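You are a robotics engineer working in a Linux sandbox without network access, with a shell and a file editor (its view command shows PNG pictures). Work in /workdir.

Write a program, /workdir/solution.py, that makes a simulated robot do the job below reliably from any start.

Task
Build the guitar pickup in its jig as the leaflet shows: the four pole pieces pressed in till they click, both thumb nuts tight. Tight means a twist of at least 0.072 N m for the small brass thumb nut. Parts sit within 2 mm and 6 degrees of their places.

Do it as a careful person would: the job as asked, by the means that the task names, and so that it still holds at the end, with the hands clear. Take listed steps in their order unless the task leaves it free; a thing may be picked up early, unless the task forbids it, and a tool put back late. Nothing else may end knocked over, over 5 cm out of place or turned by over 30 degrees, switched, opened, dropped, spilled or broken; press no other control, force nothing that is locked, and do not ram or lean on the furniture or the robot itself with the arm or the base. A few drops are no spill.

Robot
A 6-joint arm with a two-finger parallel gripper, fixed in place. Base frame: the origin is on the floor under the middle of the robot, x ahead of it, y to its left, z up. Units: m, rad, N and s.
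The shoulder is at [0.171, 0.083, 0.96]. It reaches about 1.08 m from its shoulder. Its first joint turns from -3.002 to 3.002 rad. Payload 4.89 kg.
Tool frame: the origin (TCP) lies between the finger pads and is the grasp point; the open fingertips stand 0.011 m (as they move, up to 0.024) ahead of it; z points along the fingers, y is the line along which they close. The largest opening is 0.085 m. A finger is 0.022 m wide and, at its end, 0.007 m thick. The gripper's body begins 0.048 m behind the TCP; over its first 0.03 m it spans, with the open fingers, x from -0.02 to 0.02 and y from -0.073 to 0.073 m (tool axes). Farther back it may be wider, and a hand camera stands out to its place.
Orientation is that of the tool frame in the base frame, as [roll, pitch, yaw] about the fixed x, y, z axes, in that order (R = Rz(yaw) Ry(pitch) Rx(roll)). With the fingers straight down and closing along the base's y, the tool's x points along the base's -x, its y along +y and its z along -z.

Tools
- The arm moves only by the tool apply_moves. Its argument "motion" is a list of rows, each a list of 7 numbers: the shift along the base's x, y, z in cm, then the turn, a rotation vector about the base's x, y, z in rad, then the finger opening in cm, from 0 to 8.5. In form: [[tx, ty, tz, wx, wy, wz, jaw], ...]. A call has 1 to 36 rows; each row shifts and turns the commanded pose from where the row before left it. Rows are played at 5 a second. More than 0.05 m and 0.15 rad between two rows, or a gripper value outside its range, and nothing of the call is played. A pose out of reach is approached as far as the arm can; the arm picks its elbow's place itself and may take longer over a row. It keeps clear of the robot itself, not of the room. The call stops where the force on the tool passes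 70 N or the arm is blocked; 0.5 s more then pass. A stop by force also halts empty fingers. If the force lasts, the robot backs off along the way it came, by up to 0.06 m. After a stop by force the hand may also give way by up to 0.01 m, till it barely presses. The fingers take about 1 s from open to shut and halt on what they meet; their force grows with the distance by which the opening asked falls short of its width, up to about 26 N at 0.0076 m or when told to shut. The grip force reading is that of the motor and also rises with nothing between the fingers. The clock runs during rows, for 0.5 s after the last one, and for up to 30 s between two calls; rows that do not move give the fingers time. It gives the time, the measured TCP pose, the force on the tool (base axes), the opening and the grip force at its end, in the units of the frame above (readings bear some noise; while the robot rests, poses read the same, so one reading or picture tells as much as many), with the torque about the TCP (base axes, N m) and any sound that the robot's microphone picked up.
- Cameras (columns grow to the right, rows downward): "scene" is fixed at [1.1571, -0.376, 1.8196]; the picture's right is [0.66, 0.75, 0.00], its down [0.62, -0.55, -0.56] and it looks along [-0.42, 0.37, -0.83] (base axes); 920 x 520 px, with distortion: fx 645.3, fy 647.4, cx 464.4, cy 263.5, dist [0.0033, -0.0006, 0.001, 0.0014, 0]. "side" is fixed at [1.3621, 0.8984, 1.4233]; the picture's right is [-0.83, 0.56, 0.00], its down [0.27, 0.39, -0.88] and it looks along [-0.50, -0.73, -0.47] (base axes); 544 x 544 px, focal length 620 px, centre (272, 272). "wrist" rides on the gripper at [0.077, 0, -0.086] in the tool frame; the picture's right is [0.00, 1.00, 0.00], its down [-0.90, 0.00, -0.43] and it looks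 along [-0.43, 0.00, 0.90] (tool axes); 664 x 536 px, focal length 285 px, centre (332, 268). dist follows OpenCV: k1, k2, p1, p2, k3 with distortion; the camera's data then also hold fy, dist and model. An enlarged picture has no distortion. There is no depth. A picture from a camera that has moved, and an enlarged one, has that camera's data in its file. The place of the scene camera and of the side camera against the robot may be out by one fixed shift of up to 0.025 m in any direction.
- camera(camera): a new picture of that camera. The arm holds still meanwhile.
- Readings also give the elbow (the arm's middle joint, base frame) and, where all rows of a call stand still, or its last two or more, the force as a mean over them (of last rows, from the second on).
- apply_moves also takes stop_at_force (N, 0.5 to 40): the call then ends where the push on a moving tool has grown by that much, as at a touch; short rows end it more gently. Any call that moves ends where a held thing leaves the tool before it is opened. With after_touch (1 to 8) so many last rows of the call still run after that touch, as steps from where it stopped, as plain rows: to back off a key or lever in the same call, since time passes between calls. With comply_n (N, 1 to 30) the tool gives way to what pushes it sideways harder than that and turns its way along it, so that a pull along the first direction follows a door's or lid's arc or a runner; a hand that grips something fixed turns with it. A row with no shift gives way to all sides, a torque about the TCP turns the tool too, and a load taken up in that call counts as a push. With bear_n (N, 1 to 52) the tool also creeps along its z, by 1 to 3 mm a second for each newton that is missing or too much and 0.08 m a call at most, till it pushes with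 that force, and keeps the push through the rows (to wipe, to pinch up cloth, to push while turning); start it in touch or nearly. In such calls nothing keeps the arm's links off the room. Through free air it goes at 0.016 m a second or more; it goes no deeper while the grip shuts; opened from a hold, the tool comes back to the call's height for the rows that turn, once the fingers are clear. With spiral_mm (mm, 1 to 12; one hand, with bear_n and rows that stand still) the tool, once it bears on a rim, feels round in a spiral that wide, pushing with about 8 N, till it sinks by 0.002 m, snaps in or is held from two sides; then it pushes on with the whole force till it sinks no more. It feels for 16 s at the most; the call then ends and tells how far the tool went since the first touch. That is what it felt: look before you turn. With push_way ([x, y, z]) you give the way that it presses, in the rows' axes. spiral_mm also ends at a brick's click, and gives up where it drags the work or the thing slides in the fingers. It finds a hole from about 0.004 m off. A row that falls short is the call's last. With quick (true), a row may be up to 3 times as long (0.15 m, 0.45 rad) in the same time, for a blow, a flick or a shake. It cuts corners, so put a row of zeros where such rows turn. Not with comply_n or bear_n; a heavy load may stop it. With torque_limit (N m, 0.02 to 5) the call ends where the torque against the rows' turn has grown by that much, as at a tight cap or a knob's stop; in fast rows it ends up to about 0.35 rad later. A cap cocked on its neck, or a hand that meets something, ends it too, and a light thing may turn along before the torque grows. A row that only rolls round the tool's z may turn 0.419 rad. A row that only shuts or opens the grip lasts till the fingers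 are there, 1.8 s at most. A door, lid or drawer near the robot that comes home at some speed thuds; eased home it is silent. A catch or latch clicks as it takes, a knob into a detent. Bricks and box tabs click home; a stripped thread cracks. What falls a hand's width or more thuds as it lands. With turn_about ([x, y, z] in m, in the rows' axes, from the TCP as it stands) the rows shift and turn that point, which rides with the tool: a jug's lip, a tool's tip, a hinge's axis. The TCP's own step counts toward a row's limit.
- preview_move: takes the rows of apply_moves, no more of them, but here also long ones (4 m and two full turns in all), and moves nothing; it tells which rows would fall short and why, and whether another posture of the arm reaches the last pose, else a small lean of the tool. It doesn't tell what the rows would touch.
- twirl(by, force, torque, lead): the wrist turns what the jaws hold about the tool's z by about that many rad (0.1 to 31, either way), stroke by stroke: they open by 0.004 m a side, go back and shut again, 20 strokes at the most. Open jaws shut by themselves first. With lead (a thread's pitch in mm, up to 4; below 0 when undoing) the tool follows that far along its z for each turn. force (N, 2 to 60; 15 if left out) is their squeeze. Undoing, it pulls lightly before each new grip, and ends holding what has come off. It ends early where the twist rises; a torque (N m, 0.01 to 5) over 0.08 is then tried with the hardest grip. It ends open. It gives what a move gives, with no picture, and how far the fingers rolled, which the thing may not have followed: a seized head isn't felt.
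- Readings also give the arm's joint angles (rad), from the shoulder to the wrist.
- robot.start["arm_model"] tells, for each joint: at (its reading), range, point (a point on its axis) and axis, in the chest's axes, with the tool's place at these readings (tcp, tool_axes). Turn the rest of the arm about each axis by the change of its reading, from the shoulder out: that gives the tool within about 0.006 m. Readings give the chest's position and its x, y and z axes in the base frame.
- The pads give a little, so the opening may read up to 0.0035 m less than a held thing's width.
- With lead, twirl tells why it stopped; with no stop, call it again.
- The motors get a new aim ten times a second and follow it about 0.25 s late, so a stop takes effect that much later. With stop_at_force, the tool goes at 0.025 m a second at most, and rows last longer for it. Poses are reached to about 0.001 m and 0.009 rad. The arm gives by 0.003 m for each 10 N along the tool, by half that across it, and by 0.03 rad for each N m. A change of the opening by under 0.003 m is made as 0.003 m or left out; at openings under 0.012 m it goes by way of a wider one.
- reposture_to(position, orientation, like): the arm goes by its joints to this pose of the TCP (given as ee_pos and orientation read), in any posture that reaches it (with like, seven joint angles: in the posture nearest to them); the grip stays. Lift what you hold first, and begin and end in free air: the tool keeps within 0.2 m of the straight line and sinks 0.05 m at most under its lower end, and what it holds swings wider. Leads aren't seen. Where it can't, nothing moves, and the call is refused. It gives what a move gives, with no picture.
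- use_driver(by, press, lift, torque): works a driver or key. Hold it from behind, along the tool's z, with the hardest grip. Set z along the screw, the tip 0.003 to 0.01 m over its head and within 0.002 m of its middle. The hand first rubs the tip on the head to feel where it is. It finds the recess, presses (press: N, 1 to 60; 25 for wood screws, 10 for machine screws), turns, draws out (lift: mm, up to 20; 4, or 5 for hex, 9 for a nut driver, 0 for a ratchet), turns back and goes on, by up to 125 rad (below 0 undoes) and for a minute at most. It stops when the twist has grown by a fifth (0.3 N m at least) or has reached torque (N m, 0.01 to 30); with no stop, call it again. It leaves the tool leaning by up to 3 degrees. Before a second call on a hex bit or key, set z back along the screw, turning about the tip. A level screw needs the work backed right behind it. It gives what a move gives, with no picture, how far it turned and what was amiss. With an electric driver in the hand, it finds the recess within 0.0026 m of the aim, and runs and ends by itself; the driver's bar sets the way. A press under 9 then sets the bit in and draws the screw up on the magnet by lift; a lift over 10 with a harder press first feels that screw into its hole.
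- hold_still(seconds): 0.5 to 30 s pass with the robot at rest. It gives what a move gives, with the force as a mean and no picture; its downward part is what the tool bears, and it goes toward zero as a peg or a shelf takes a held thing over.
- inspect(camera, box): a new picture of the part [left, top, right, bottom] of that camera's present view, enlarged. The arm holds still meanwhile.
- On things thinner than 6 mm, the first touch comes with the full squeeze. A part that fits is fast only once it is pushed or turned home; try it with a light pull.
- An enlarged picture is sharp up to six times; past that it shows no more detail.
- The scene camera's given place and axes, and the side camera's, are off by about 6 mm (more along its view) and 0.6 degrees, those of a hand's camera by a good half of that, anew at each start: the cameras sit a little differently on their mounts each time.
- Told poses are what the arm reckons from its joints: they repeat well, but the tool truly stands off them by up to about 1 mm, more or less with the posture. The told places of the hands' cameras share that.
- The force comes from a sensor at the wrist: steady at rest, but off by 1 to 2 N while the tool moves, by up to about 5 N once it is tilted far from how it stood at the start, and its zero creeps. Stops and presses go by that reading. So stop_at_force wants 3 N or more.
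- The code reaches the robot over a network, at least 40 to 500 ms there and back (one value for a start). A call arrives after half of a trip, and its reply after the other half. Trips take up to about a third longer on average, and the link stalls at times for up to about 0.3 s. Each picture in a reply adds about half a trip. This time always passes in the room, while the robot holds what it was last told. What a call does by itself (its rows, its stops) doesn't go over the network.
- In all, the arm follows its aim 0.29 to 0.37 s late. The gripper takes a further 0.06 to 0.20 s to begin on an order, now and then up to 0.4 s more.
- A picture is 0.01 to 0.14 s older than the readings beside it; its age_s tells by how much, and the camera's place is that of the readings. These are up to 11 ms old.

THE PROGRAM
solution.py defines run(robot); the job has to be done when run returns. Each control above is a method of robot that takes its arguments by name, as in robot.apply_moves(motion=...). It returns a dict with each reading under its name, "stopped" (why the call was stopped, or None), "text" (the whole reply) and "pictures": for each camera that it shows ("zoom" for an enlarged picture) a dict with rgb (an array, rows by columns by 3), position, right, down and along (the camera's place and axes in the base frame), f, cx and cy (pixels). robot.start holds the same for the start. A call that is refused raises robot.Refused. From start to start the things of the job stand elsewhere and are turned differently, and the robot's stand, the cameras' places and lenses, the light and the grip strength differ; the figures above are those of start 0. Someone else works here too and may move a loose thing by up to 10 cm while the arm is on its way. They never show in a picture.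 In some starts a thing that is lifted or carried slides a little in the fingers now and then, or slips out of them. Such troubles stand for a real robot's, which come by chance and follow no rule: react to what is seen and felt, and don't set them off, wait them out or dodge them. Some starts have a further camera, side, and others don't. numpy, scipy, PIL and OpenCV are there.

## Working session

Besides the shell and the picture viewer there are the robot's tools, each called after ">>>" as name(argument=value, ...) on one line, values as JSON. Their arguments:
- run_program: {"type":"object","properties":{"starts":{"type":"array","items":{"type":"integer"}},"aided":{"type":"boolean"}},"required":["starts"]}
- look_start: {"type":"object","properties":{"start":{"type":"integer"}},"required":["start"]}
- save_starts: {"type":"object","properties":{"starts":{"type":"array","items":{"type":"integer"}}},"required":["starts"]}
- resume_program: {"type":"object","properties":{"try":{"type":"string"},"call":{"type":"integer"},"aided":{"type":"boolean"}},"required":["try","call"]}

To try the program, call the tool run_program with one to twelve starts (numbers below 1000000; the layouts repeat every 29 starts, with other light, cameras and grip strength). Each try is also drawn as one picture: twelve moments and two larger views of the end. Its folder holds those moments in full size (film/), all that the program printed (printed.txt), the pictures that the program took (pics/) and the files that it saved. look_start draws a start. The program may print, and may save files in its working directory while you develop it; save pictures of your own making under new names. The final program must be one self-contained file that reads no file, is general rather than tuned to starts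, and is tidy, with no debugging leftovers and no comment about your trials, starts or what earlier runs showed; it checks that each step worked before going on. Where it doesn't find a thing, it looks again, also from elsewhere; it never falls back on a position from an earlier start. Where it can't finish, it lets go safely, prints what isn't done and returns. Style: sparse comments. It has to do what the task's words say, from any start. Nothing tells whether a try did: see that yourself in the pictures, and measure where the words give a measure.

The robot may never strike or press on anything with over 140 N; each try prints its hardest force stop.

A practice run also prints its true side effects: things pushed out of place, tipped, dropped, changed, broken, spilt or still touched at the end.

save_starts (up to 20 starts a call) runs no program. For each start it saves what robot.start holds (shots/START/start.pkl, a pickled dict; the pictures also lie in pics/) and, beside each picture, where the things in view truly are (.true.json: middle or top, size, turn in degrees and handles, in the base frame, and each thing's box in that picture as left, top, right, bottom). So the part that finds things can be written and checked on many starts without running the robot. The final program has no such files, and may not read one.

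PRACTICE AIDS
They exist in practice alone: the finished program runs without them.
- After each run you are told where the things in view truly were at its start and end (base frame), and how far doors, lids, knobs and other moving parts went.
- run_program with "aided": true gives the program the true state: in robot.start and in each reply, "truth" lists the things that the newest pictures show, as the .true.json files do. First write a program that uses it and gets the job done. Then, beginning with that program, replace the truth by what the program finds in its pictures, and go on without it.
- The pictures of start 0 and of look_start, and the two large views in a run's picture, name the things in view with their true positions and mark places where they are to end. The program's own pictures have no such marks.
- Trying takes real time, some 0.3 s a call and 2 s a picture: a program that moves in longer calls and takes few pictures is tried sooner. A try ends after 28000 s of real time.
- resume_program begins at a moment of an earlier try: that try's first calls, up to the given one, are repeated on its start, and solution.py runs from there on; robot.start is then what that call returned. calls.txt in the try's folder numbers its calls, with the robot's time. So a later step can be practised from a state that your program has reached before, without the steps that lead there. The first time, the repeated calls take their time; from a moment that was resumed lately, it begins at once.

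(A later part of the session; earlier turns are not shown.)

```bash
cd /workdir && cat src/g_scene.py src/h_grasp.py
```

```text
# ---------------------------------------------------------------- what is on the bench

class Thing:
    def __init__(self, kind, at, racked=False, fallen=False):
        self.kind, self.shape, self.pose = kind, SHAPES[kind], at
        self.loose, self.racked, self.fallen = kind not in FIXTURES, racked, fallen

    @property
    def cloud(self):
        return carry(self.pose, self.shape.cloud)

    @property
    def middle(self):
        return carry(self.pose, self.shape.middle)

    def lies_under(self, other):
        """Whether the other thing reaches over this one."""
        mine, its = carry(self.pose, self.shape.body), other.cloud
        apart, nearest = cKDTree(mine[:, :2]).query(its[:, :2])
        over = apart < 1.5
        return over.sum() > 2 and np.median(its[over, 2] - mine[nearest[over], 2]) > 1


Snapshot = collections.namedtuple('Snapshot', 'views things')


class Scene:
    COUNTS = {'jig': 1, 'rack': 1, 'base': 1, 'fibre': 1, 'ring': 1, 'cover': 1, 'coil': 1, 'nut': 2, 'rest': 3, 'pole': 4}

    def __init__(self):
        self.things, self.bench, self.plan, self.bare = [], None, None, None
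        self.clutter = self.bumps = np.empty((0, 3))

    def all(self, kind):
        return [thing for thing in self.things if thing.kind == kind]

    def missing(self, kind):
        return self.COUNTS[kind] - len(self.all(kind))

    def solids(self, *without):
        return [(thing.shape, thing.pose) for thing in self.things if thing not in without]

    def points(self, *without):
        return np.vstack([thing.cloud for thing in self.things if thing not in without] + [np.empty((0, 3))])

    def obstacles(self, near, *without):
        points = np.vstack([self.points(*without), self.bumps])
        return points[np.linalg.norm(points[:, :2] - near[:2], axis=1) < 140]

    def relief(self, floor, spread, *without):
        """A function that tells the height of the floor or the things within spread of some places."""
        tops = np.vstack([self.points(*without), self.bumps, np.zeros(3)])
        corner = tops[:, :2].min(0) - 16
        heights = np.full(((tops[:, :2].max(0) - corner) // 2).astype(int) + 9, float(floor))

        def cells(points):
            return tuple(np.clip((points[:, :2] - corner) // 2, 0, np.subtract(heights.shape, 1)).astype(int).T)

        np.maximum.at(heights, cells(tops), tops[:, 2])
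        heights = ndimage.maximum_filter(ndimage.grey_closing(heights, 2), spread + 1)
        return lambda points: heights[cells(points)]

    def roof(self, floor, *without):
        """A function that tells how far some points have to rise to pass over the floor and the things."""
        height = self.relief(floor, 6, *without)
        return lambda points: (height(points) - points[:, 2]).max()

    def rack_places(self):
        return [self.all('rack')[0].pose @ pose((x, 0, POLE_IN_RACK)) for x in RACK_X]

    def known(self, kind, T, *without):
        middle = carry(T, SHAPES[kind].middle)
        return any(norm(thing.middle - middle) < thing.shape.radius / 2 for thing in self.all(kind) if thing not in without)

    def search(self, plan, kinds):
        """Adds the missing things of these kinds where they stand the right way up."""
        for kind in filter(self.missing, kinds):
            floor, spare = (6, 1) if kind in PLATES else (0, 3)
            scores, yaws = plan.scores(kind, 0, floor, np.vstack([self.points(), self.clutter]))
            matches = [match_near(kind, plan.guess(kind, 0, floor, cell, yaws[cell]), plan.views, self.bench, self.solids())
                       for cell in plan.peaks(scores, self.missing(kind) + spare, SHAPES[kind].radius / 3)]
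            for found in sorted(matches, key=lambda found: -found.score):
                if convincing(kind, found) and self.missing(kind) and not self.known(kind, found.pose):
                    self.things.append(Thing(kind, found.pose))

    def seek(self, kind, views, lo, hi, *without):
        """Where a part may lie, any way up and on top of anything."""
        small, solids, points = kind in ROUND, self.solids(*without), self.points(*without)
        plan = Plan(views, self.bench, lo, hi, .75 if small else 1.5, solids)
        heights = points[:, 2] - self.bench
        top = heights[((points[:, :2] > lo) & (points[:, :2] < hi)).all(1)].max(initial=0)
        floors = [floor for floor in ((0, 8, 12, 18, 24, 30, 35) if small else (0, 9, 20, 33)) if floor < top + 2]
        matches = []
        for roll in LIES[kind]:
            maps = []
            for floor in floors:
                scores, yaws = plan.scores(kind, roll, floor, np.vstack([points[heights > floor + 3], self.clutter]))
                borne = not floor or plan.distance_from(points[heights > floor - 4]) < SHAPES[kind].radius
                maps.append((scores - .2 * (1 - borne), yaws))
            scores, yaws = np.array(maps).swapaxes(0, 1)
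            for cell in plan.peaks(scores.max(0), 3, SHAPES[kind].radius / 3):
                for level in np.argsort(-scores[:, cell[0], cell[1]])[:2]:
                    guess = plan.guess(kind, roll, floors[level], cell, yaws[level][cell])
                    matches.append(match_near(kind, guess, views, self.bench, solids))
        return matches

    def pole_places(self, lo, hi):
        """The two ends of a pole piece, for each way in which it may stand, lie or lean."""
        under, beside = (self.relief(self.bench, spread) for spread in (0, 4))
        places = np.mgrid[lo[0]:hi[0]:2, lo[1]:hi[1]:2].reshape(2, -1).T
        places = np.c_[places, under(places)]
        ends = [(places, places + 26 * UP)]
        for yaw in np.arange(24) * math.pi / 12:
            level = np.array([math.cos(yaw), math.sin(yaw), 0])
            if yaw < 3:
                ends.append((places + 3 * UP - 13 * level, places + 3 * UP + 13 * level))
            for pitch in (0, .2, .4, .6, .85, 1.1, 1.35):
                feet, axis = places + 3 * math.cos(pitch) * UP, level * math.cos(pitch) + UP * math.sin(pitch)
                feet = feet[np.any([beside(feet + run * axis) > feet[:, 2] + run * axis[2] - 3.5 for run in (8, 16, 24)], 0)
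                            & (feet[:, 2] + 99 * pitch > self.bench + 5)]
                feet = feet[np.all([under(feet + run * axis) < feet[:, 2] + run * axis[2] for run in (8, 16, 24)], 0)]
                ends.append((feet, feet + 26 * axis))
        return np.concatenate(ends, 1)

    def stray_poles(self, before, after, lo, hi):
        """A pole piece looks too like its surroundings, so it is sought where the pictures have changed.
        Gives, for each such place, how well a pole piece explains the change and the likeliest poses."""
        changes = [view.changes_since(earlier) for view, earlier in zip(after.views, before.views)]

        def evidence(points):
            seen = np.array([view.sees(points) for view in after.views])
            values = [ndimage.map_coordinates(change, np.moveaxis(view.project(points), -1, 0)[::-1], order=0)
                      for view, change in zip(after.views, changes)]
            return (np.sqrt(np.clip(values, 0, 1)) * seen).sum(0) / np.maximum(seen.sum(0), 1.3)

        def explain(thing):
            for view, change in zip(after.views, changes):
                change *= view.beside(thing.cloud)

        for thing in before.things:
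            if thing.kind == 'pole' and not self.known('pole', thing.pose):
                yield 1 - evidence(carry(thing.pose, np.outer((12, 16, 20, 24), UP))).mean(), [thing.pose]
        for things, others in ((before.things, after.things), (after.things, before.things)):
            for thing in things:
                if not any(other.kind == thing.kind and abs(other.cloud - thing.cloud).max() < 2 for other in others):
                    explain(thing)
        grid = np.mgrid[lo[0]:hi[0]:3, lo[1]:hi[1]:3, 3:36:8].reshape(3, -1).T + self.bench * UP
        for _ in range(5):
            spot = grid[evidence(grid).argmax()]
            feet, heads = self.pole_places(spot[:2] - 28, spot[:2] + 28)
            scores = np.mean([evidence(feet + share * (heads - feet)) for share in np.linspace(.08, .92, 6)], 0)
            score, poses = scores.max(), []
            for _ in range(40):
                k = scores.argmax()
                poses.append(tidied('pole', pose(feet[k], turn_between(UP, unit(heads[k] - feet[k])))))
                scores[np.linalg.norm(np.c_[feet - feet[k], heads - heads[k]], axis=1) < 4] = 0
            yield score, poses
            explain(Thing('pole', poses[0]))
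            grid = grid[np.linalg.norm(grid - spot, axis=1) > 10]

    def note_clutter(self, marks, cell=6.):
        """Roofs over whatever else stands up from the bench, a little wider than its marks show it."""
        marks = marks[(abs(marks[:, 2] - self.bench - 160) < 130) & (abs(marks[:, :2]) < 1400).all(1)]
        marks = marks[cKDTree(self.points()[:, :2]).query(marks[:, :2])[0] > 20]
        marks = np.unique(np.round(marks / cell), axis=0) * cell
        marks = marks[cKDTree(marks).query_ball_point(marks, 25, return_length=True) >= 4]
        if len(marks):
            corner = marks[:, :2].min(0) - 15 * cell
            cells = np.round((marks[:, :2] - corner) / cell).astype(int)
            roof = np.zeros(cells.max(0) + 16)
            np.maximum.at(roof, tuple(cells.T), marks[:, 2])
            roof = ndimage.grey_closing(roof, 13)
            distance, nearest = ndimage.distance_transform_edt(roof == 0, cell, return_indices=True)
            covered = distance <= 20
            places, heights = np.argwhere(covered) * cell + corner, roof[tuple(nearest)][covered] + 8 - self.bench
            self.clutter = np.vstack([np.c_[places, self.bench + heights * share] for share in (1, .67, .33)])

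    def note_bare(self, plan):
        """The bench is also bare among the known things, and where it is only stained."""
        among = cv2.convexHull(np.int32(plan.cells(self.points())[::-1]).T)
        bare = cv2.fillConvexPoly(plan.bare().astype(np.uint8), among, 1)
        patches, _ = ndimage.label(bare == 0)
        self.plan, self.bare = plan, (bare > 0) | (np.bincount(patches.ravel())[patches] * plan.cell ** 2 < 1300)

    def raise_by(self, rise):
        self.bench += rise
        self.clutter = self.clutter + rise * UP
        for thing in self.things:
            thing.pose = shifted(thing.pose, rise * UP)

    def free_spots(self, half_length, room, near, *without):
        """Places and yaws where a thing can lie on the bare bench with room around it, the best first."""
        plan = self.plan
        space = np.minimum(plan.distance_from(np.vstack([self.points(*without), self.bumps])),
                           ndimage.distance_transform_edt(np.pad(self.bare, 1))[1:-1, 1:-1] * plan.cell + 10)
        places = plan.grid[::7, ::7].reshape(-1, 2)
        aloof = cKDTree(np.vstack([self.clutter, np.zeros(3)])[:, :2]).query(places)[0]
        spots = []
        for yaw in np.arange(4) * math.pi / 4:
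            along = np.outer(np.linspace(-half_length, half_length, 7), (math.cos(yaw), math.sin(yaw)))
            least = space[plan.cells(places[:, None] + along)].min(1)
            cost = (np.linalg.norm(places - near[:2], axis=1) + 8 * np.maximum(room + 10 - least, 0)
                    + 30 * np.maximum(room - least, 0) + 3 * np.maximum(140 - aloof, 0))
            spots += [(c, *place, yaw) for c, place in zip(cost[least > room - 8], places[least > room - 8])]
        return (pose((x, y, self.bench), (0, 0, yaw)) for _, x, y, yaw in sorted(spots))


# ---------------------------------------------------------------- choosing a grip

# A grip on the part at pose. The hand comes along the way, over the last stretch slowly, and may fall short by spare;
# if grounded, it goes on till the fingers touch what lies under them.
Grip = collections.namedtuple('Grip', 'cost tool pose hold shut wide way stretch spare grounded direct')


def in_fingers(held, hold, most=.13):
    """A part's pose in the tool frame once the pads have centred it and, if it stands nearly so, squared it."""
    frame = held @ hold.frame
    centre = carry(frame, (0, 0, -hold.height / 2))
    square = turn_between(frame[:3, 1], np.array([0, np.sign(frame[1, 1]), 0]))
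    if norm(square) < most:
        centre = centre - frame[:3, 0] * centre[0] * frame[0, 0]
        held = turned(held, square, centre)
    return shifted(held, (0, -centre[1], 0))


def placings(held, seat):
    """The two hand poses that put a held part in its place, the handier first."""
    return sorted((seat @ pose(turn=(0, 0, turn)) @ inv(held) for turn in (0, math.pi)),
                  key=lambda T: abs(yaw_and_lean(T)[0] - .3))


def spins(part, period):
    """The poses of a part that look alike."""
    if part.kind in ROUND and nearest_lie(part.kind, part.pose) != QUARTER:
        return [part.pose @ pose(turn=(0, 0, spin)) for spin in np.arange(0, period - .1, math.pi / 12)]
    return [part.pose]


def hand_attitudes(part, awkward):
    """Ways to hold the hand over a part, from square to it to upright: its pose, the hold, that one's frame, the hand's turn."""
    for T, hold, flip in itertools.product(spins(part, math.pi), HOLDS[part.kind], (0, math.pi)):
        frame = T @ hold.frame @ pose(turn=(0, 0, flip))
        if frame[2, 2] > .6:
            roll, pitch = math.atan2(frame[2, 1], frame[2, 2]), math.asin(frame[2, 0])
            rolls = {round(roll * share / .02) * .02 for share in (0, .25, .5, .75, 1)}
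            pitches = {round(pitch * share / .04) * .04 for share in (0, .5, 1)} | ({-.5, -.25, .25, .5} if awkward else set())
            for r, p in itertools.product(rolls, pitches):
                yield T, hold, frame, frame @ pose(turn=(-r, 0, 0)) @ pose(turn=(0, p, 0)) @ DOWN


class Planner:
    def __init__(self, robot):
        self.arm, self.scene = Arm(robot), Scene()
        self.failures = []

    def brushes(self, T, margin, gap=Arm.OPEN):
        """Whether the hand or the wrist comes that near to the clutter."""
        clutter = self.scene.clutter
        joints = np.vstack([self.arm.wrist(T)[1], T[:3, 3] - 160 * T[:3, 2]])
        return headroom(T, clutter, gap, gap, margin) < 0 or cdist(joints, clutter).min(initial=999) < 50 + margin

    def crowding(self, T, gap):
        """A cost for coming near the clutter."""
        return sum(cost for _, cost in itertools.takewhile(lambda entry: self.brushes(T, entry[0], gap), ((30, 1), (15, 2), (5, 3), (0, 99))))

    def can_place(self, kind, hold, held, seat, points):
        """The hand pose that puts a held part in its place, if there is room for the hand."""
        if abs((held @ hold.frame)[1, 1]) < .995:
            return None
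        slack = .2 if kind in ROUND else SEATS[kind].slack - .8
        for tool in placings(held, seat):
            if (tool[2, 2] < -.93 and self.arm.can_take(shifted(tool, UP * (SEATS[kind].rim + 5)), self.scene.bench)
                    and headroom(tool, points, hold.width, hold.width + 6, .2) > -slack):
                return tool
        return None

    def tipping_grips(self, part, rise_over):
        """Grips with a leaning hand, which can then turn a toppled round part by a right angle."""
        lie, bench = nearest_lie(part.kind, part.pose), self.scene.bench
        if (part.kind, lie) not in CORNERS or abs(tilt_of(part.pose) - lie) > .05 or lowest(part.shape, part.pose) > bench + 1.5:
            return
        hold = HOLDS[part.kind][1]
        ends = [end_for_end('pole', part.pose)] if part.kind == 'pole' else []
        for T in spins(part, 2 * math.pi) + ends:
            tool = (T @ pose(CORNERS[part.kind, lie], (-lie, 0, 0)) @ hand_pose((0, 0, 0), -QUARTER, (TIPPING_LEAN, 0, 0))
                    @ pose((11, 0, -tip_reach(hold.width))))
            wide = hold.width + 8
            if (all(self.arm.can_take(shifted(tool, rise * UP), bench) for rise in (0, 60))
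                    and rise_over(hand_points(tool, hold.width, wide)) < 1 and not self.brushes(tool, 30)):
                cost = .25 * abs(yaw_and_lean(tool)[0])
                yield Grip(cost, tool, T, hold, hold.width, wide, -UP, hold.width + 6, 1.5, lie == QUARTER, False)

    def plain_grips(self, part, seat, without, awkward):
        """Grips from above. Those that also serve to put the part in its place cost less."""
        arm, scene = self.arm, self.scene
        points = scene.obstacles(part.middle, part, *without)
        failed = [hold for place, hold in self.failures if norm(place - part.middle) < 8]
        at_seat = scene.obstacles(seat[:3, 3], part, *without) if seat is not None else None
        for T, hold, frame, attitude in hand_attitudes(part, awkward):
            count = hold.half_length // 5 * (hold.half_length >= 10) + 2 * awkward
            for offset in np.arange(-count, count + 1) * 4.8:
                centre = carry(frame, (offset, 0, -hold.height / 2))
                tool = shifted(attitude, centre - attitude[:3, 3]) @ pose((0, 0, -tip_reach(hold.width)))
                tool = arm.within_reach(tool, about=centre)
                yaw, lean = yaw_and_lean(tool)
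                if norm(lean) > .75 or not arm.can_take(tool, scene.bench):
                    continue
                local = inv(tool) @ frame
                along = np.arange(max(-hold.half_length, offset - 10), min(hold.half_length, offset + 10) + .1)
                brims = [carry(local, np.c_[along, 0 * along + side * hold.width / 2, 0 * along])[:, 2] for side in (1, -1)]
                askew = math.acos(min(abs(local[1, 1]), 1))
                shut = hold.width * math.cos(askew) + hold.height * math.sin(askew)
                wanted = np.max(brims) + hold.depth - tip_reach(shut)
                for play, margin, risk in ((3.5, 2.5, 0), (2.8, 1.2, .5), (1.7, .6, 1.2)):
                    wide = min(shut + 2 * play, Arm.OPEN)
                    to_bench = (hand_points(tool, shut, wide)[:, 2].min() - scene.bench) / -tool[2, 2]
                    depth = min(wanted, to_bench - .2, headroom(tool, points, shut, wide, margin) - .5)
                    bite = min(np.clip(tip_reach(shut) + depth - brim, 0, hold.height).sum() for brim in brims)
                    bite /= min(21, 2 * hold.half_length + 1)
                    if bite < 1.1:
                        continue
                    final = tool @ pose((0, 0, depth))
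                    held = in_fingers(inv(final) @ T, hold)
                    direct = seat is not None and self.can_place(part.kind, hold, held, seat, at_seat) is not None
                    cost = (hold.cost + risk + 3 * (1 - bite / hold.height) + 5 * max(2.2 - bite, 0) + .035 * abs(offset)
                            + 5 * askew + 2 * abs(local[2, 0]) + .25 * abs(yaw - .3) + 2 * max(abs(yaw) - 2.3, 0)
                            + self.crowding(final, wide) + 2.5 * (not direct) + 2.5 * failed.count(hold))
                    stretch = tip_reach(shut) + depth - np.min(brims) + 7 + (hold.width / 2 if part.kind in ROUND else 0)
                    yield Grip(cost, final, T, hold, shut, wide, final[:3, 2], stretch, bite - 1.2, depth < wanted - .3, direct)
                    if depth > wanted - .3:
                        break

    def best_grip(self, part, seat, without=()):
        grips = list(self.tipping_grips(part, self.scene.roof(self.scene.bench, part, *without)))
        for awkward in (False, True):
            if min((grip.cost for grip in grips), default=99) > (7 if awkward else 2.5):
                grips += self.plain_grips(part, seat, without, awkward)
        return min((grip for grip in grips if grip.cost < 99), key=lambda grip: grip.cost, default=None)

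    def grip_or_hindrance(self, part, seat):
        """The best grip on a part, and the loose thing, if any, that had better be put aside first."""
        places = [part.middle] + ([] if seat is None else [seat[:3, 3]])
        others = [thing for thing in self.scene.things if thing.loose and thing is not part and not thing.racked
                  and cdist([thing.middle], places).min() < thing.shape.radius + part.shape.radius + 15]
        others = sorted((thing for thing in others if not thing.lies_under(part)), key=lambda thing: cdist(thing.cloud, places).min())
        for thing in filter(part.lies_under, others):
            return None, thing
        grip = self.best_grip(part, seat)
        if others and (grip is None or grip.cost > 7 or seat is not None and part.fallen and not grip.direct):
            for without in [[thing] for thing in others] + [others]:
                freed = self.best_grip(part, seat, without)
                if freed and (grip is None or freed.cost < grip.cost - 2):
                    return grip, without[0]
        return grip, None
```

```bash
cd /workdir && cat src/i_look.py src/j_hand.py
```

```text
# ---------------------------------------------------------------- getting about and looking

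SHIFTS = ((0, 0), (-40, 60), (50, -60), (-50, -110), (40, 110))


class Looker(Planner):
    SURVEY = 1195.

    def __init__(self, robot):
        super().__init__(robot)
        self.part = self.hold = self.held = self.jig = None
        self.stack, self.lost, self.before = [], [], None

    def seat_of(self, kind, x):
        foot = self.stack[0].pose if self.stack else self.jig.pose @ pose((0, 0, JIG_FLOOR))
        return foot @ pose((x, 0, SEATS[kind].height))

    def route(self, start, end):
        """The poses to pass, raised to where the hand and its load clear what lies between them, and their nearness to clutter."""
        arm, scene = self.arm, self.scene
        rise_over = scene.roof(scene.bench + (18 if self.part else 38), self.part)
        outline = hand_points(np.eye(4), min(arm.gap, arm.jaw), max(arm.gap, arm.jaw))
        if self.part:
            outline = np.vstack([outline, carry(self.held, self.part.shape.cloud)])

        def passed(stops):
            for A, B in zip(stops, stops[1:]):
                change = difference(B, A)
                yield from (between(A, B, share) for share in np.linspace(0, 1, 2 + int(norm(change[:2]) / 8 + norm(change[3:]) * 12)))

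        ways = [[start, end]]
        if self.jig:
            hub = [hand_pose((*self.jig.pose[:2, 3] - (55, 20), T[2, 3]), np.clip(yaw_and_lean(T)[0], -2.3, 2.3)) for T in (start, end)]
            ways.append([start, *hub, end])
        tried = []
        for stops in ways:
            level = max(T[2, 3] + rise_over(carry(T, outline)) for T in passed(stops)) + 8
            stops = [arm.within_reach(shifted(T, UP * max(level - T[2, 3], 0))) for T in stops]
            nearness = [self.crowding(T, arm.jaw) for T in passed(stops)]
            tried.append((max(nearness), stops))
            if max(nearness) <= max(nearness[0], nearness[-1], 1):
                break
        return min(tried, key=lambda entry: entry[0])[1]

    def travel(self, target, jaw=None):
        """Goes up, across and down; past clutter it turns over the jig first."""
        arm = self.arm
        before, arm.jaw = arm.jaw, arm.jaw if jaw is None else float(jaw)
        first, *stops = self.route(arm.aim, target)
        if norm(first[:3, 3] - arm.aim[:3, 3]) > 1:
            jaw, arm.jaw = arm.jaw, before
            arm.go(first, step=15)
        for stop in stops:
            arm.go(stop, jaw=jaw, step=45 if not self.part else 12 if self.part.kind in ROUND else 20)
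        if norm(stops[-1][:3, 3] - target[:3, 3]) > 1:
            arm.go(target, step=15)

    def close_views(self, point, width, yaw, rise=80.):
        """Two pictures from close by, with the camera along the yaw where there is room."""
        arm, rise_over, options = self.arm, self.scene.roof(self.scene.bench), []
        for turn, back in itertools.product(wrap(yaw, math.pi / 6) + np.arange(-4, 5) * math.pi / 6, (0, 30, 60)):
            poses = [arm.within_reach(hand_pose(point + rise * UP, turn) @ pose((back, side, 0))) for side in (26, -26)]
            cost = (abs(wrap(turn - yaw, math.pi)) + .1 * abs(turn - .3) + back / 100 + 9 * (abs(turn) > 2.3)
                    + sum(3 * norm(yaw_and_lean(T)[1]) + 2 * self.crowding(T, Arm.OPEN) for T in poses))
            options.append((cost, poses))
        A, B = sorted(min(options, key=lambda option: option[0])[1], key=lambda T: norm(T[:3, 3] - arm.aim[:3, 3]))
        lift = UP * max(0, *(rise_over(hand_points(between(A, B, k / 4), Arm.OPEN, Arm.OPEN)) + 8 for k in range(5)))
        self.travel(arm.within_reach(shifted(A, lift)), Arm.OPEN)
        if arm.gap < Arm.OPEN - 1:
            arm.set_jaw(Arm.OPEN)
        first = arm.look(point, width)
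        arm.go(arm.within_reach(shifted(B, lift)))
        return [first, arm.look(point, width)]

    def high_views(self, stations, width):
        """Pictures from high above; a station is where the hand stands and what it looks at."""
        arm, views = self.arm, []
        for (x, y), point in stations:
            if arm.aim[2, 3] < self.SURVEY - 50:
                self.travel(hand_pose((*self.jig.pose[:2, 3] - (110, 20), self.SURVEY - 120)))
                arm.go(arm.within_reach(shifted(arm.aim, 120 * UP)))
            arm.go(arm.within_reach(hand_pose((x, y, self.SURVEY))), jaw=Arm.OPEN)
            views.append(arm.look(point, width))
        return views

    def tiles(self, shift=(0, 0)):
        x, y, _ = self.jig.pose[:3, 3] + (*shift, 0)
        return self.high_views([((min(x - back, 760), y + side), (x - 35, y + side * .9, self.scene.bench))
                                for back, side in ((110, 190), (190, 60), (100, -70), (180, -200))], 440)

    def side_views(self, widths):
        """Pictures of the rack and the jig from three sides, from the same places each time."""
        arm, middle, views = self.arm, self.jig.pose[:3, 3] - (55, 0, 0), []
        for yaw, height in ((0, 150), (-1.5, 130), (1.5, 130)):
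            self.travel(arm.within_reach(hand_pose(middle + (20, 0, height), yaw)), Arm.OPEN)
            views += [arm.look(middle - 10 * np.array([math.cos(yaw), math.sin(yaw), 0]), width) for width in widths]
        return views

    def watch(self):
        return Snapshot(self.side_views((330, 999)), [Thing(thing.kind, thing.pose) for thing in self.scene.things])

    def work_area(self):
        return self.jig.pose[:2, 3] + (-250, -370), self.jig.pose[:2, 3] + (190, 330)

    def gauge(self, views):
        """Sets the camera's mount and the bench's height from the marks that the views share; returns these."""
        pairs = landmarks(views)
        self.arm.mount = calibrate(pairs)
        for view in views:
            view.remount(self.arm.mount)
        marks, misses = triangulate(pairs, self.arm.mount)
        marks = marks[abs(misses) < .4]
        self.scene.bench = commonest_height(marks, 1.5)
        return marks

    def find_jig(self):
        scene, views = self.scene, []
        self.arm.go(hand_pose((*self.arm.tool[:2, 3], self.SURVEY)))
        for ahead, width in ((0, 640), (-70, 520), (50, 520)):
            views += self.high_views([((x + ahead, y), (790 + ahead, y, self.SURVEY - 335)) for x, y in
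                                      zip(itertools.cycle((690, 730)), np.linspace(-240, 400, 6) + ahead)], width)
            self.gauge(views)
            scene.search(Plan(views[-6:], scene.bench, (580, -330), (1060, 370)), ['jig'])
            if scene.things:
                self.jig = scene.things.pop()
                return views
        raise GiveUp('the jig was not found')

    def survey(self):
        arm, scene = self.arm, self.scene
        views = self.find_jig()
        tiles = self.tiles()
        arm.go(hand_pose((min(self.jig.pose[0, 3] - 55, 740), self.jig.pose[1, 3], self.SURVEY - 35)))
        marks = self.gauge(views + tiles + self.side_views([330]))
        plan = self.take_stock(tiles, self.work_area())
        for shift in SHIFTS[1:]:
            if scene.missing('jig') or scene.missing('rack'):
                self.take_stock(self.tiles(shift), self.work_area())
        if scene.missing('jig') or scene.missing('rack'):
            raise GiveUp('the jig and the rack were not found')
        self.jig = scene.all('jig')[0]
        scene.things += [Thing('pole', T, racked=True) for T in scene.rack_places()]
        scene.note_clutter(marks)
        scene.note_bare(plan)
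        self.touch_bench()
        self.find_missing(SHIFTS[1])

    def touch_bench(self):
        """Pictures can't tell how far along the fingers the camera sits; two like touches of the bench do."""
        arm, scene = self.arm, self.scene
        touches = []
        for spot in scene.free_spots(0, 22, self.jig.pose[:3, 3] - (55, 0, 0)):
            if len(touches) < 5 and all(norm(spot[:2, 3] - touch[:2]) > 15 for touch in touches):
                tips = hand_pose(spot[:3, 3] + tip_reach(0) * UP, .8)
                self.travel(arm.within_reach(shifted(tips, 55 * UP)), 0)
                arm.set_jaw(0)
                met = arm.feel(shifted(tips, -25 * UP), step=4)
                touches.append(arm.tool[:3, 3] - tips[2, 3] * UP)
                alike = [touch[2] for touch in touches if abs(touch[2] - touches[-1][2]) < 1.2]
                if met and len(alike) > 1:
                    scene.raise_by(np.mean(alike))
                    arm.mount = shifted(arm.mount, -np.mean(alike) * UP)
                    return
        raise GiveUp('the bench was not felt')

    def check_stock(self, views):
        """Counts the loose parts as lost that the views should show and don't."""
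        scene = self.scene
        for part in [thing for thing in scene.things if thing.loose and thing.kind != 'pole']:
            shown = [view for view in views if view.sees(part.cloud).mean() > .9]
            if shown and not convincing(part.kind, match_near(part.kind, part.pose, shown, scene.bench, scene.solids(part)), part.fallen):
                self.forget(part)

    def take_stock(self, views, area, but=None):
        """Brings the list of things up to date with the views of an area."""
        plan = Plan(views, self.scene.bench, *area)
        self.check_stock(views)
        self.scene.search(plan, [kind for kind in Scene.COUNTS if kind not in ('pole', but)])
        return plan

    def forget(self, part):
        self.scene.things.remove(part)
        self.lost.append(part)

    def fail(self, part, reason, hold=None):
        """Remembers where a part could not be taken, and has it looked for anew."""
        self.failures.append((part.middle, hold))
        self.forget(part)
        raise Trouble(reason.format(NAMES[part.kind]))

    def doubt(self, kind, T):
        """How much less a match counts for the failures at its place."""
        middle = carry(T, SHAPES[kind].middle)
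        return .12 * sum(norm(middle - place) < 8 for place, _ in self.failures)

    def leads(self, kind, last, shift):
        """Looks for a lost part, around where it was last or over the whole bench. Gives scores with poses to try."""
        scene = self.scene
        if kind == 'pole':
            return list(scene.stray_poles(self.before, self.watch(), *self.work_area()))
        if last is None:
            views, area = self.tiles(shift), self.work_area()
        else:
            point = np.r_[last[:2], scene.bench + 10]
            views = [view for yaw in (.3, .3 + QUARTER) for view in self.close_views(point, 330, yaw, 130)]
            area = point[:2] - 115, point[:2] + 115
        self.take_stock(views, area, kind)
        matches = scene.seek(kind, views, *area) + [match_near(kind, self.seat_of(kind, x), views, scene.bench, scene.solids())
                                                    for x in (STUD_X if kind == 'nut' else [0])]
        return [(found.score + found.colour / 2 - .15, [found.pose]) for found in matches]

    def search_again(self, kind, last=None, shift=(0, 0)):
        """Follows up the best leads to a lost part from close by."""
        scene, tried = self.scene, []
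        leads = [lead for lead in self.leads(kind, last, shift) if lead[0] > (.42 if kind == 'pole' else .3)]
        for _, poses in sorted(leads, key=lambda lead: self.doubt(kind, lead[1][0]) - lead[0]):
            part = Thing(kind, poses[0], fallen=True)
            if len(tried) < 3 and not scene.known(kind, part.pose) and all(norm(part.middle - place) > 8 for place in tried):
                tried.append(part.middle)
                if self.locate(part, poses):
                    scene.things.append(part)
                    return
                self.failures.append((tried[-1], None))

    def find_missing(self, shift):
        for kind in filter(self.scene.missing, ('base', 'coil', 'fibre', 'cover', 'ring', 'nut')):
            self.search_again(kind, shift=shift)

    def locate(self, part, guesses=()):
        """Measures a loose part from close by; tells whether it is there."""
        scene, kind, middle = self.scene, part.kind, part.middle
        width, others = 2.2 * part.shape.radius + 45, scene.solids(part)
        if part.racked:
            match = fit(part.shape, part.pose, self.close_views(middle, width, QUARTER, 62), FINE, UPRIGHT, others)
            part.pose = match.pose
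            return match.score > .3
        if kind == 'pole':
            views = [view for turn in (0, QUARTER) for view in self.close_views(middle, width, yaw_of(part.pose) + turn, 62)]
            matches = [match_pole(guesses or [part.pose], views, scene.bench, others)]
        else:
            views = self.close_views(middle, width, .3 if kind in ROUND else yaw_of(part.pose))
            matches = [match_near(kind, part.pose, views, scene.bench, others)]
            if guesses or matches[0].score < .6 or not convincing(kind, matches[0]):
                reach = part.shape.radius + 15
                matches += scene.seek(kind, views, middle[:2] - reach, middle[:2] + reach, part)
        matches = [found for found in matches if convincing(kind, found, part.fallen) and not scene.known(kind, found.pose, part)]
        if matches:
            part.pose = max(matches, key=lambda found: found.score + found.colour / 2 - min(self.doubt(kind, found.pose), .15)).pose
        return bool(matches)


# ---------------------------------------------------------------- taking and putting down

class Handler(Looker):
    def advance(self, target, grip, spare):
        """Feels its way toward a part; tells whether the fingers touch. What they meet too early is remembered."""
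        arm, scene = self.arm, self.scene
        met = arm.feel(target)
        if met and (target[:3, 3] - arm.tool[:3, 3]) @ grip.way > spare:
            pads = itertools.product((-8, 0, 8), (-grip.wide / 2 - 3, grip.wide / 2 + 3), [tip_reach(grip.wide)])
            scene.bumps = np.vstack([scene.bumps, carry(arm.tool, list(pads))])
            raise Trouble('a finger met something beside the part')
        return met

    def pick(self, part, grip):
        arm, scene = self.arm, self.scene
        rise_over = scene.roof(scene.bench)
        starts = [shifted(grip.tool, -back * grip.way) for back in (38, 50, 65, 80)]
        start = next((T for T in starts if rise_over(hand_points(T, grip.wide, grip.wide)) < -2), starts[-1])
        self.travel(arm.within_reach(start), grip.wide)
        if abs(arm.gap - grip.wide) > 1:
            arm.set_jaw(grip.wide)
        near = shifted(grip.tool, -grip.stretch * grip.way)
        if part.fallen:
            self.advance(near, grip, 3)
        arm.go(near, step=10)
        view = arm.look(part.middle, 2.2 * part.shape.radius + 30)
        spinning = part.kind in ROUND and nearest_lie(part.kind, part.pose) != QUARTER
        match = fit(part.shape, grip.pose, [view], FINE, UPRIGHT if spinning else STEADY, scene.solids(part))
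        if match.score < .25 or norm(match.pose[:3, 3] - grip.pose[:3, 3]) > 2.5:
            self.fail(part, 'the {} has moved')
        target, part.pose = match.pose @ inv(grip.pose) @ grip.tool, match.pose
        beyond = 1.5 * grip.grounded
        if self.advance(shifted(target, beyond * grip.way), grip, grip.spare + beyond):
            arm.go(shifted(arm.aim, -.5 * grip.way))
        arm.set_jaw(0)
        if not max(grip.hold.width - 4, 1.2) < arm.gap < grip.shut + 4:
            arm.set_jaw(grip.wide)
            self.fail(part, 'the fingers missed the {}', grip.hold)
        self.part, self.hold, self.held = part, grip.hold, in_fingers(inv(arm.tool) @ part.pose, grip.hold)
        part.racked = False
        scene.bumps = scene.bumps[np.linalg.norm(scene.bumps - part.middle, axis=1) > part.shape.radius + 15]
        arm.go(arm.within_reach(shifted(arm.aim, 14 * UP)), step=4)
        self.check_held()

    def holds_part(self):
        return self.part is not None and self.arm.gap > max(self.hold.width - 4, 1.2)

    def check_held(self):
        """Measures how the part sits in the fingers."""
        arm, part = self.arm, self.part
        if not self.holds_part():
            raise Trouble('the part slipped out of the fingers')
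        view = arm.look(carry(arm.tool @ self.held, part.shape.middle), 2.4 * part.shape.radius + 25)
        edge_on = part.kind in ROUND or self.hold.half_length > 5 * self.hold.width
        leeway = np.array((3, .3, .1, .002, .002, .002) if edge_on else (3, .5, 1.5, .05, .2, .05))
        match = fit(part.shape, view.tool @ self.held, [view], FINE + (.4, .4), leeway, axes=view.tool[:3, :3])
        if match.score < .55 and not edge_on:
            starts = [turned(shifted(held, (x, 0, 0)), (0, pitch, 0)) for held in (self.held, in_fingers(self.held, self.hold, 1))
                      for x, pitch in itertools.product((0, 4, -4, 8, -8), (0, .15, -.15, .3, -.3))]
            match = best([match] + [fit(part.shape, view.tool @ T, [view], COARSE + FINE, leeway * (2, 2, 2, 4, 2, 2),
                                        axes=view.tool[:3, :3]) for T in starts])
        held = inv(view.tool) @ match.pose
        drift = held[0, 3] - self.held[0, 3]
        if part.kind in ROUND and drift > .6:
            # To the camera, a slide down the fingers looks like a shift toward it.
            sight = carry(held, part.shape.middle) - arm.mount[:3, 3]
            held = shifted(held, -sight * drift / sight[0])
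        self.held, part.pose = held, view.tool @ held

    def let_go(self):
        arm, part = self.arm, self.part
        part.pose, self.part = arm.tool @ self.held, None
        arm.set_jaw(arm.gap + 6)
        arm.go(arm.within_reach(arm.aim @ pose((0, 0, -22))), step=6)

    def ways_to_lie(self):
        """How the held part can be let go on the bench, the right way up first: its pose then, and once it has settled."""
        kind, gap = self.part.kind, self.arm.gap
        for lie in LIES[kind]:
            alike = {lie, -lie} | ({math.pi - lie, lie - math.pi} if kind in REVERSIBLE else set())
            options = []
            for roll, more in itertools.product(alike, set(np.linspace(-1, 1, 23) * TIPS[kind])):
                T = resting(kind, roll + more)
                tool = T @ inv(self.held)
                sunk = max(.5 - hand_points(tool, gap, gap + 6)[:, 2].min(), 0)
                if tool[2, 2] < -math.cos(1.1) and sunk < (3.5 if kind in ROUND else 14):
                    options.append((15 * abs(more) + sunk, shifted(T, sunk * UP), resting(kind, roll)))
            if options:
                yield min(options, key=lambda option: option[0])[1:]

    def where_to_lay(self):
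        """The hand's pose over a free piece of the bench, and the held part's pose once it lies there."""
        arm, scene, part = self.arm, self.scene, self.part
        rise_over = scene.roof(scene.bench, part)
        half_width = part.shape.hi[1]
        room = 36 if part.kind in ROUND else half_width + 16
        for released, settled in self.ways_to_lie():
            spots = scene.free_spots(part.shape.hi[0] - half_width, room, part.middle, part)
            for spot, turn in itertools.product(itertools.islice(spots, 1500), (0, math.pi)):
                spot = spot @ pose(turn=(0, 0, turn))
                tool, laid = spot @ released @ inv(self.held), Thing(part.kind, tidied(part.kind, spot @ settled))
                if (norm(spot[:2, 3] - part.middle[:2]) > 20 and abs(yaw_and_lean(tool)[0]) < 2.3
                        and all(arm.can_take(T, scene.bench) for T in (tool, shifted(tool, 40 * UP), hand_pose(spot[:3, 3] + 70 * UP)))
                        and rise_over(hand_points(tool, arm.gap, arm.gap + 6)) < .5 and not self.brushes(tool, 30)
                        and (part.kind not in ROUND or tilt_of(laid.pose) < .1 or any(self.tipping_grips(laid, rise_over)))):
                    return tool, laid.pose
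        scene.bumps = scene.bumps[:0]
        raise Trouble(f'there is no room to put the {NAMES[part.kind]} down')

    def set_down(self):
        """Lays the held part on the bench, as nearly the right way up as the hand can turn it."""
        arm, scene, part = self.arm, self.scene, self.part
        for within in ((2.5, 4, 15) if part.kind in ROUND else (11, 15, 15)):
            tool, settled = self.where_to_lay()
            self.travel(shifted(tool, 20 * UP))
            arm.feel(shifted(tool, -8 * UP), step=1.5)
            part.pose = arm.tool @ self.held
            if arm.tool[2, 3] - tool[2, 3] < within:
                self.let_go()
                part.pose, part.fallen = settled, True
                return
            scene.bumps = np.vstack([scene.bumps, part.cloud[::10]])
        raise Trouble(f'the {NAMES[part.kind]} did not come down on the bench')

    def take(self, part, seat=None, depth=0):
        """Picks a part up, after putting aside what lies on it or leaves the fingers no room."""
        scene = self.scene
        if not self.locate(part):
            self.fail(part, 'the {} is no longer where it was')
        grip, in_way = self.grip_or_hindrance(part, seat)
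        if in_way and depth < 3:
            self.take(in_way, None, depth + 1)
            self.set_down()
            return self.take(part, seat, depth + 1)
        if grip is None:
            scene.bumps = scene.bumps[:0]
            self.fail(part, 'there is no room to grip the {}')
        self.pick(part, grip)
```

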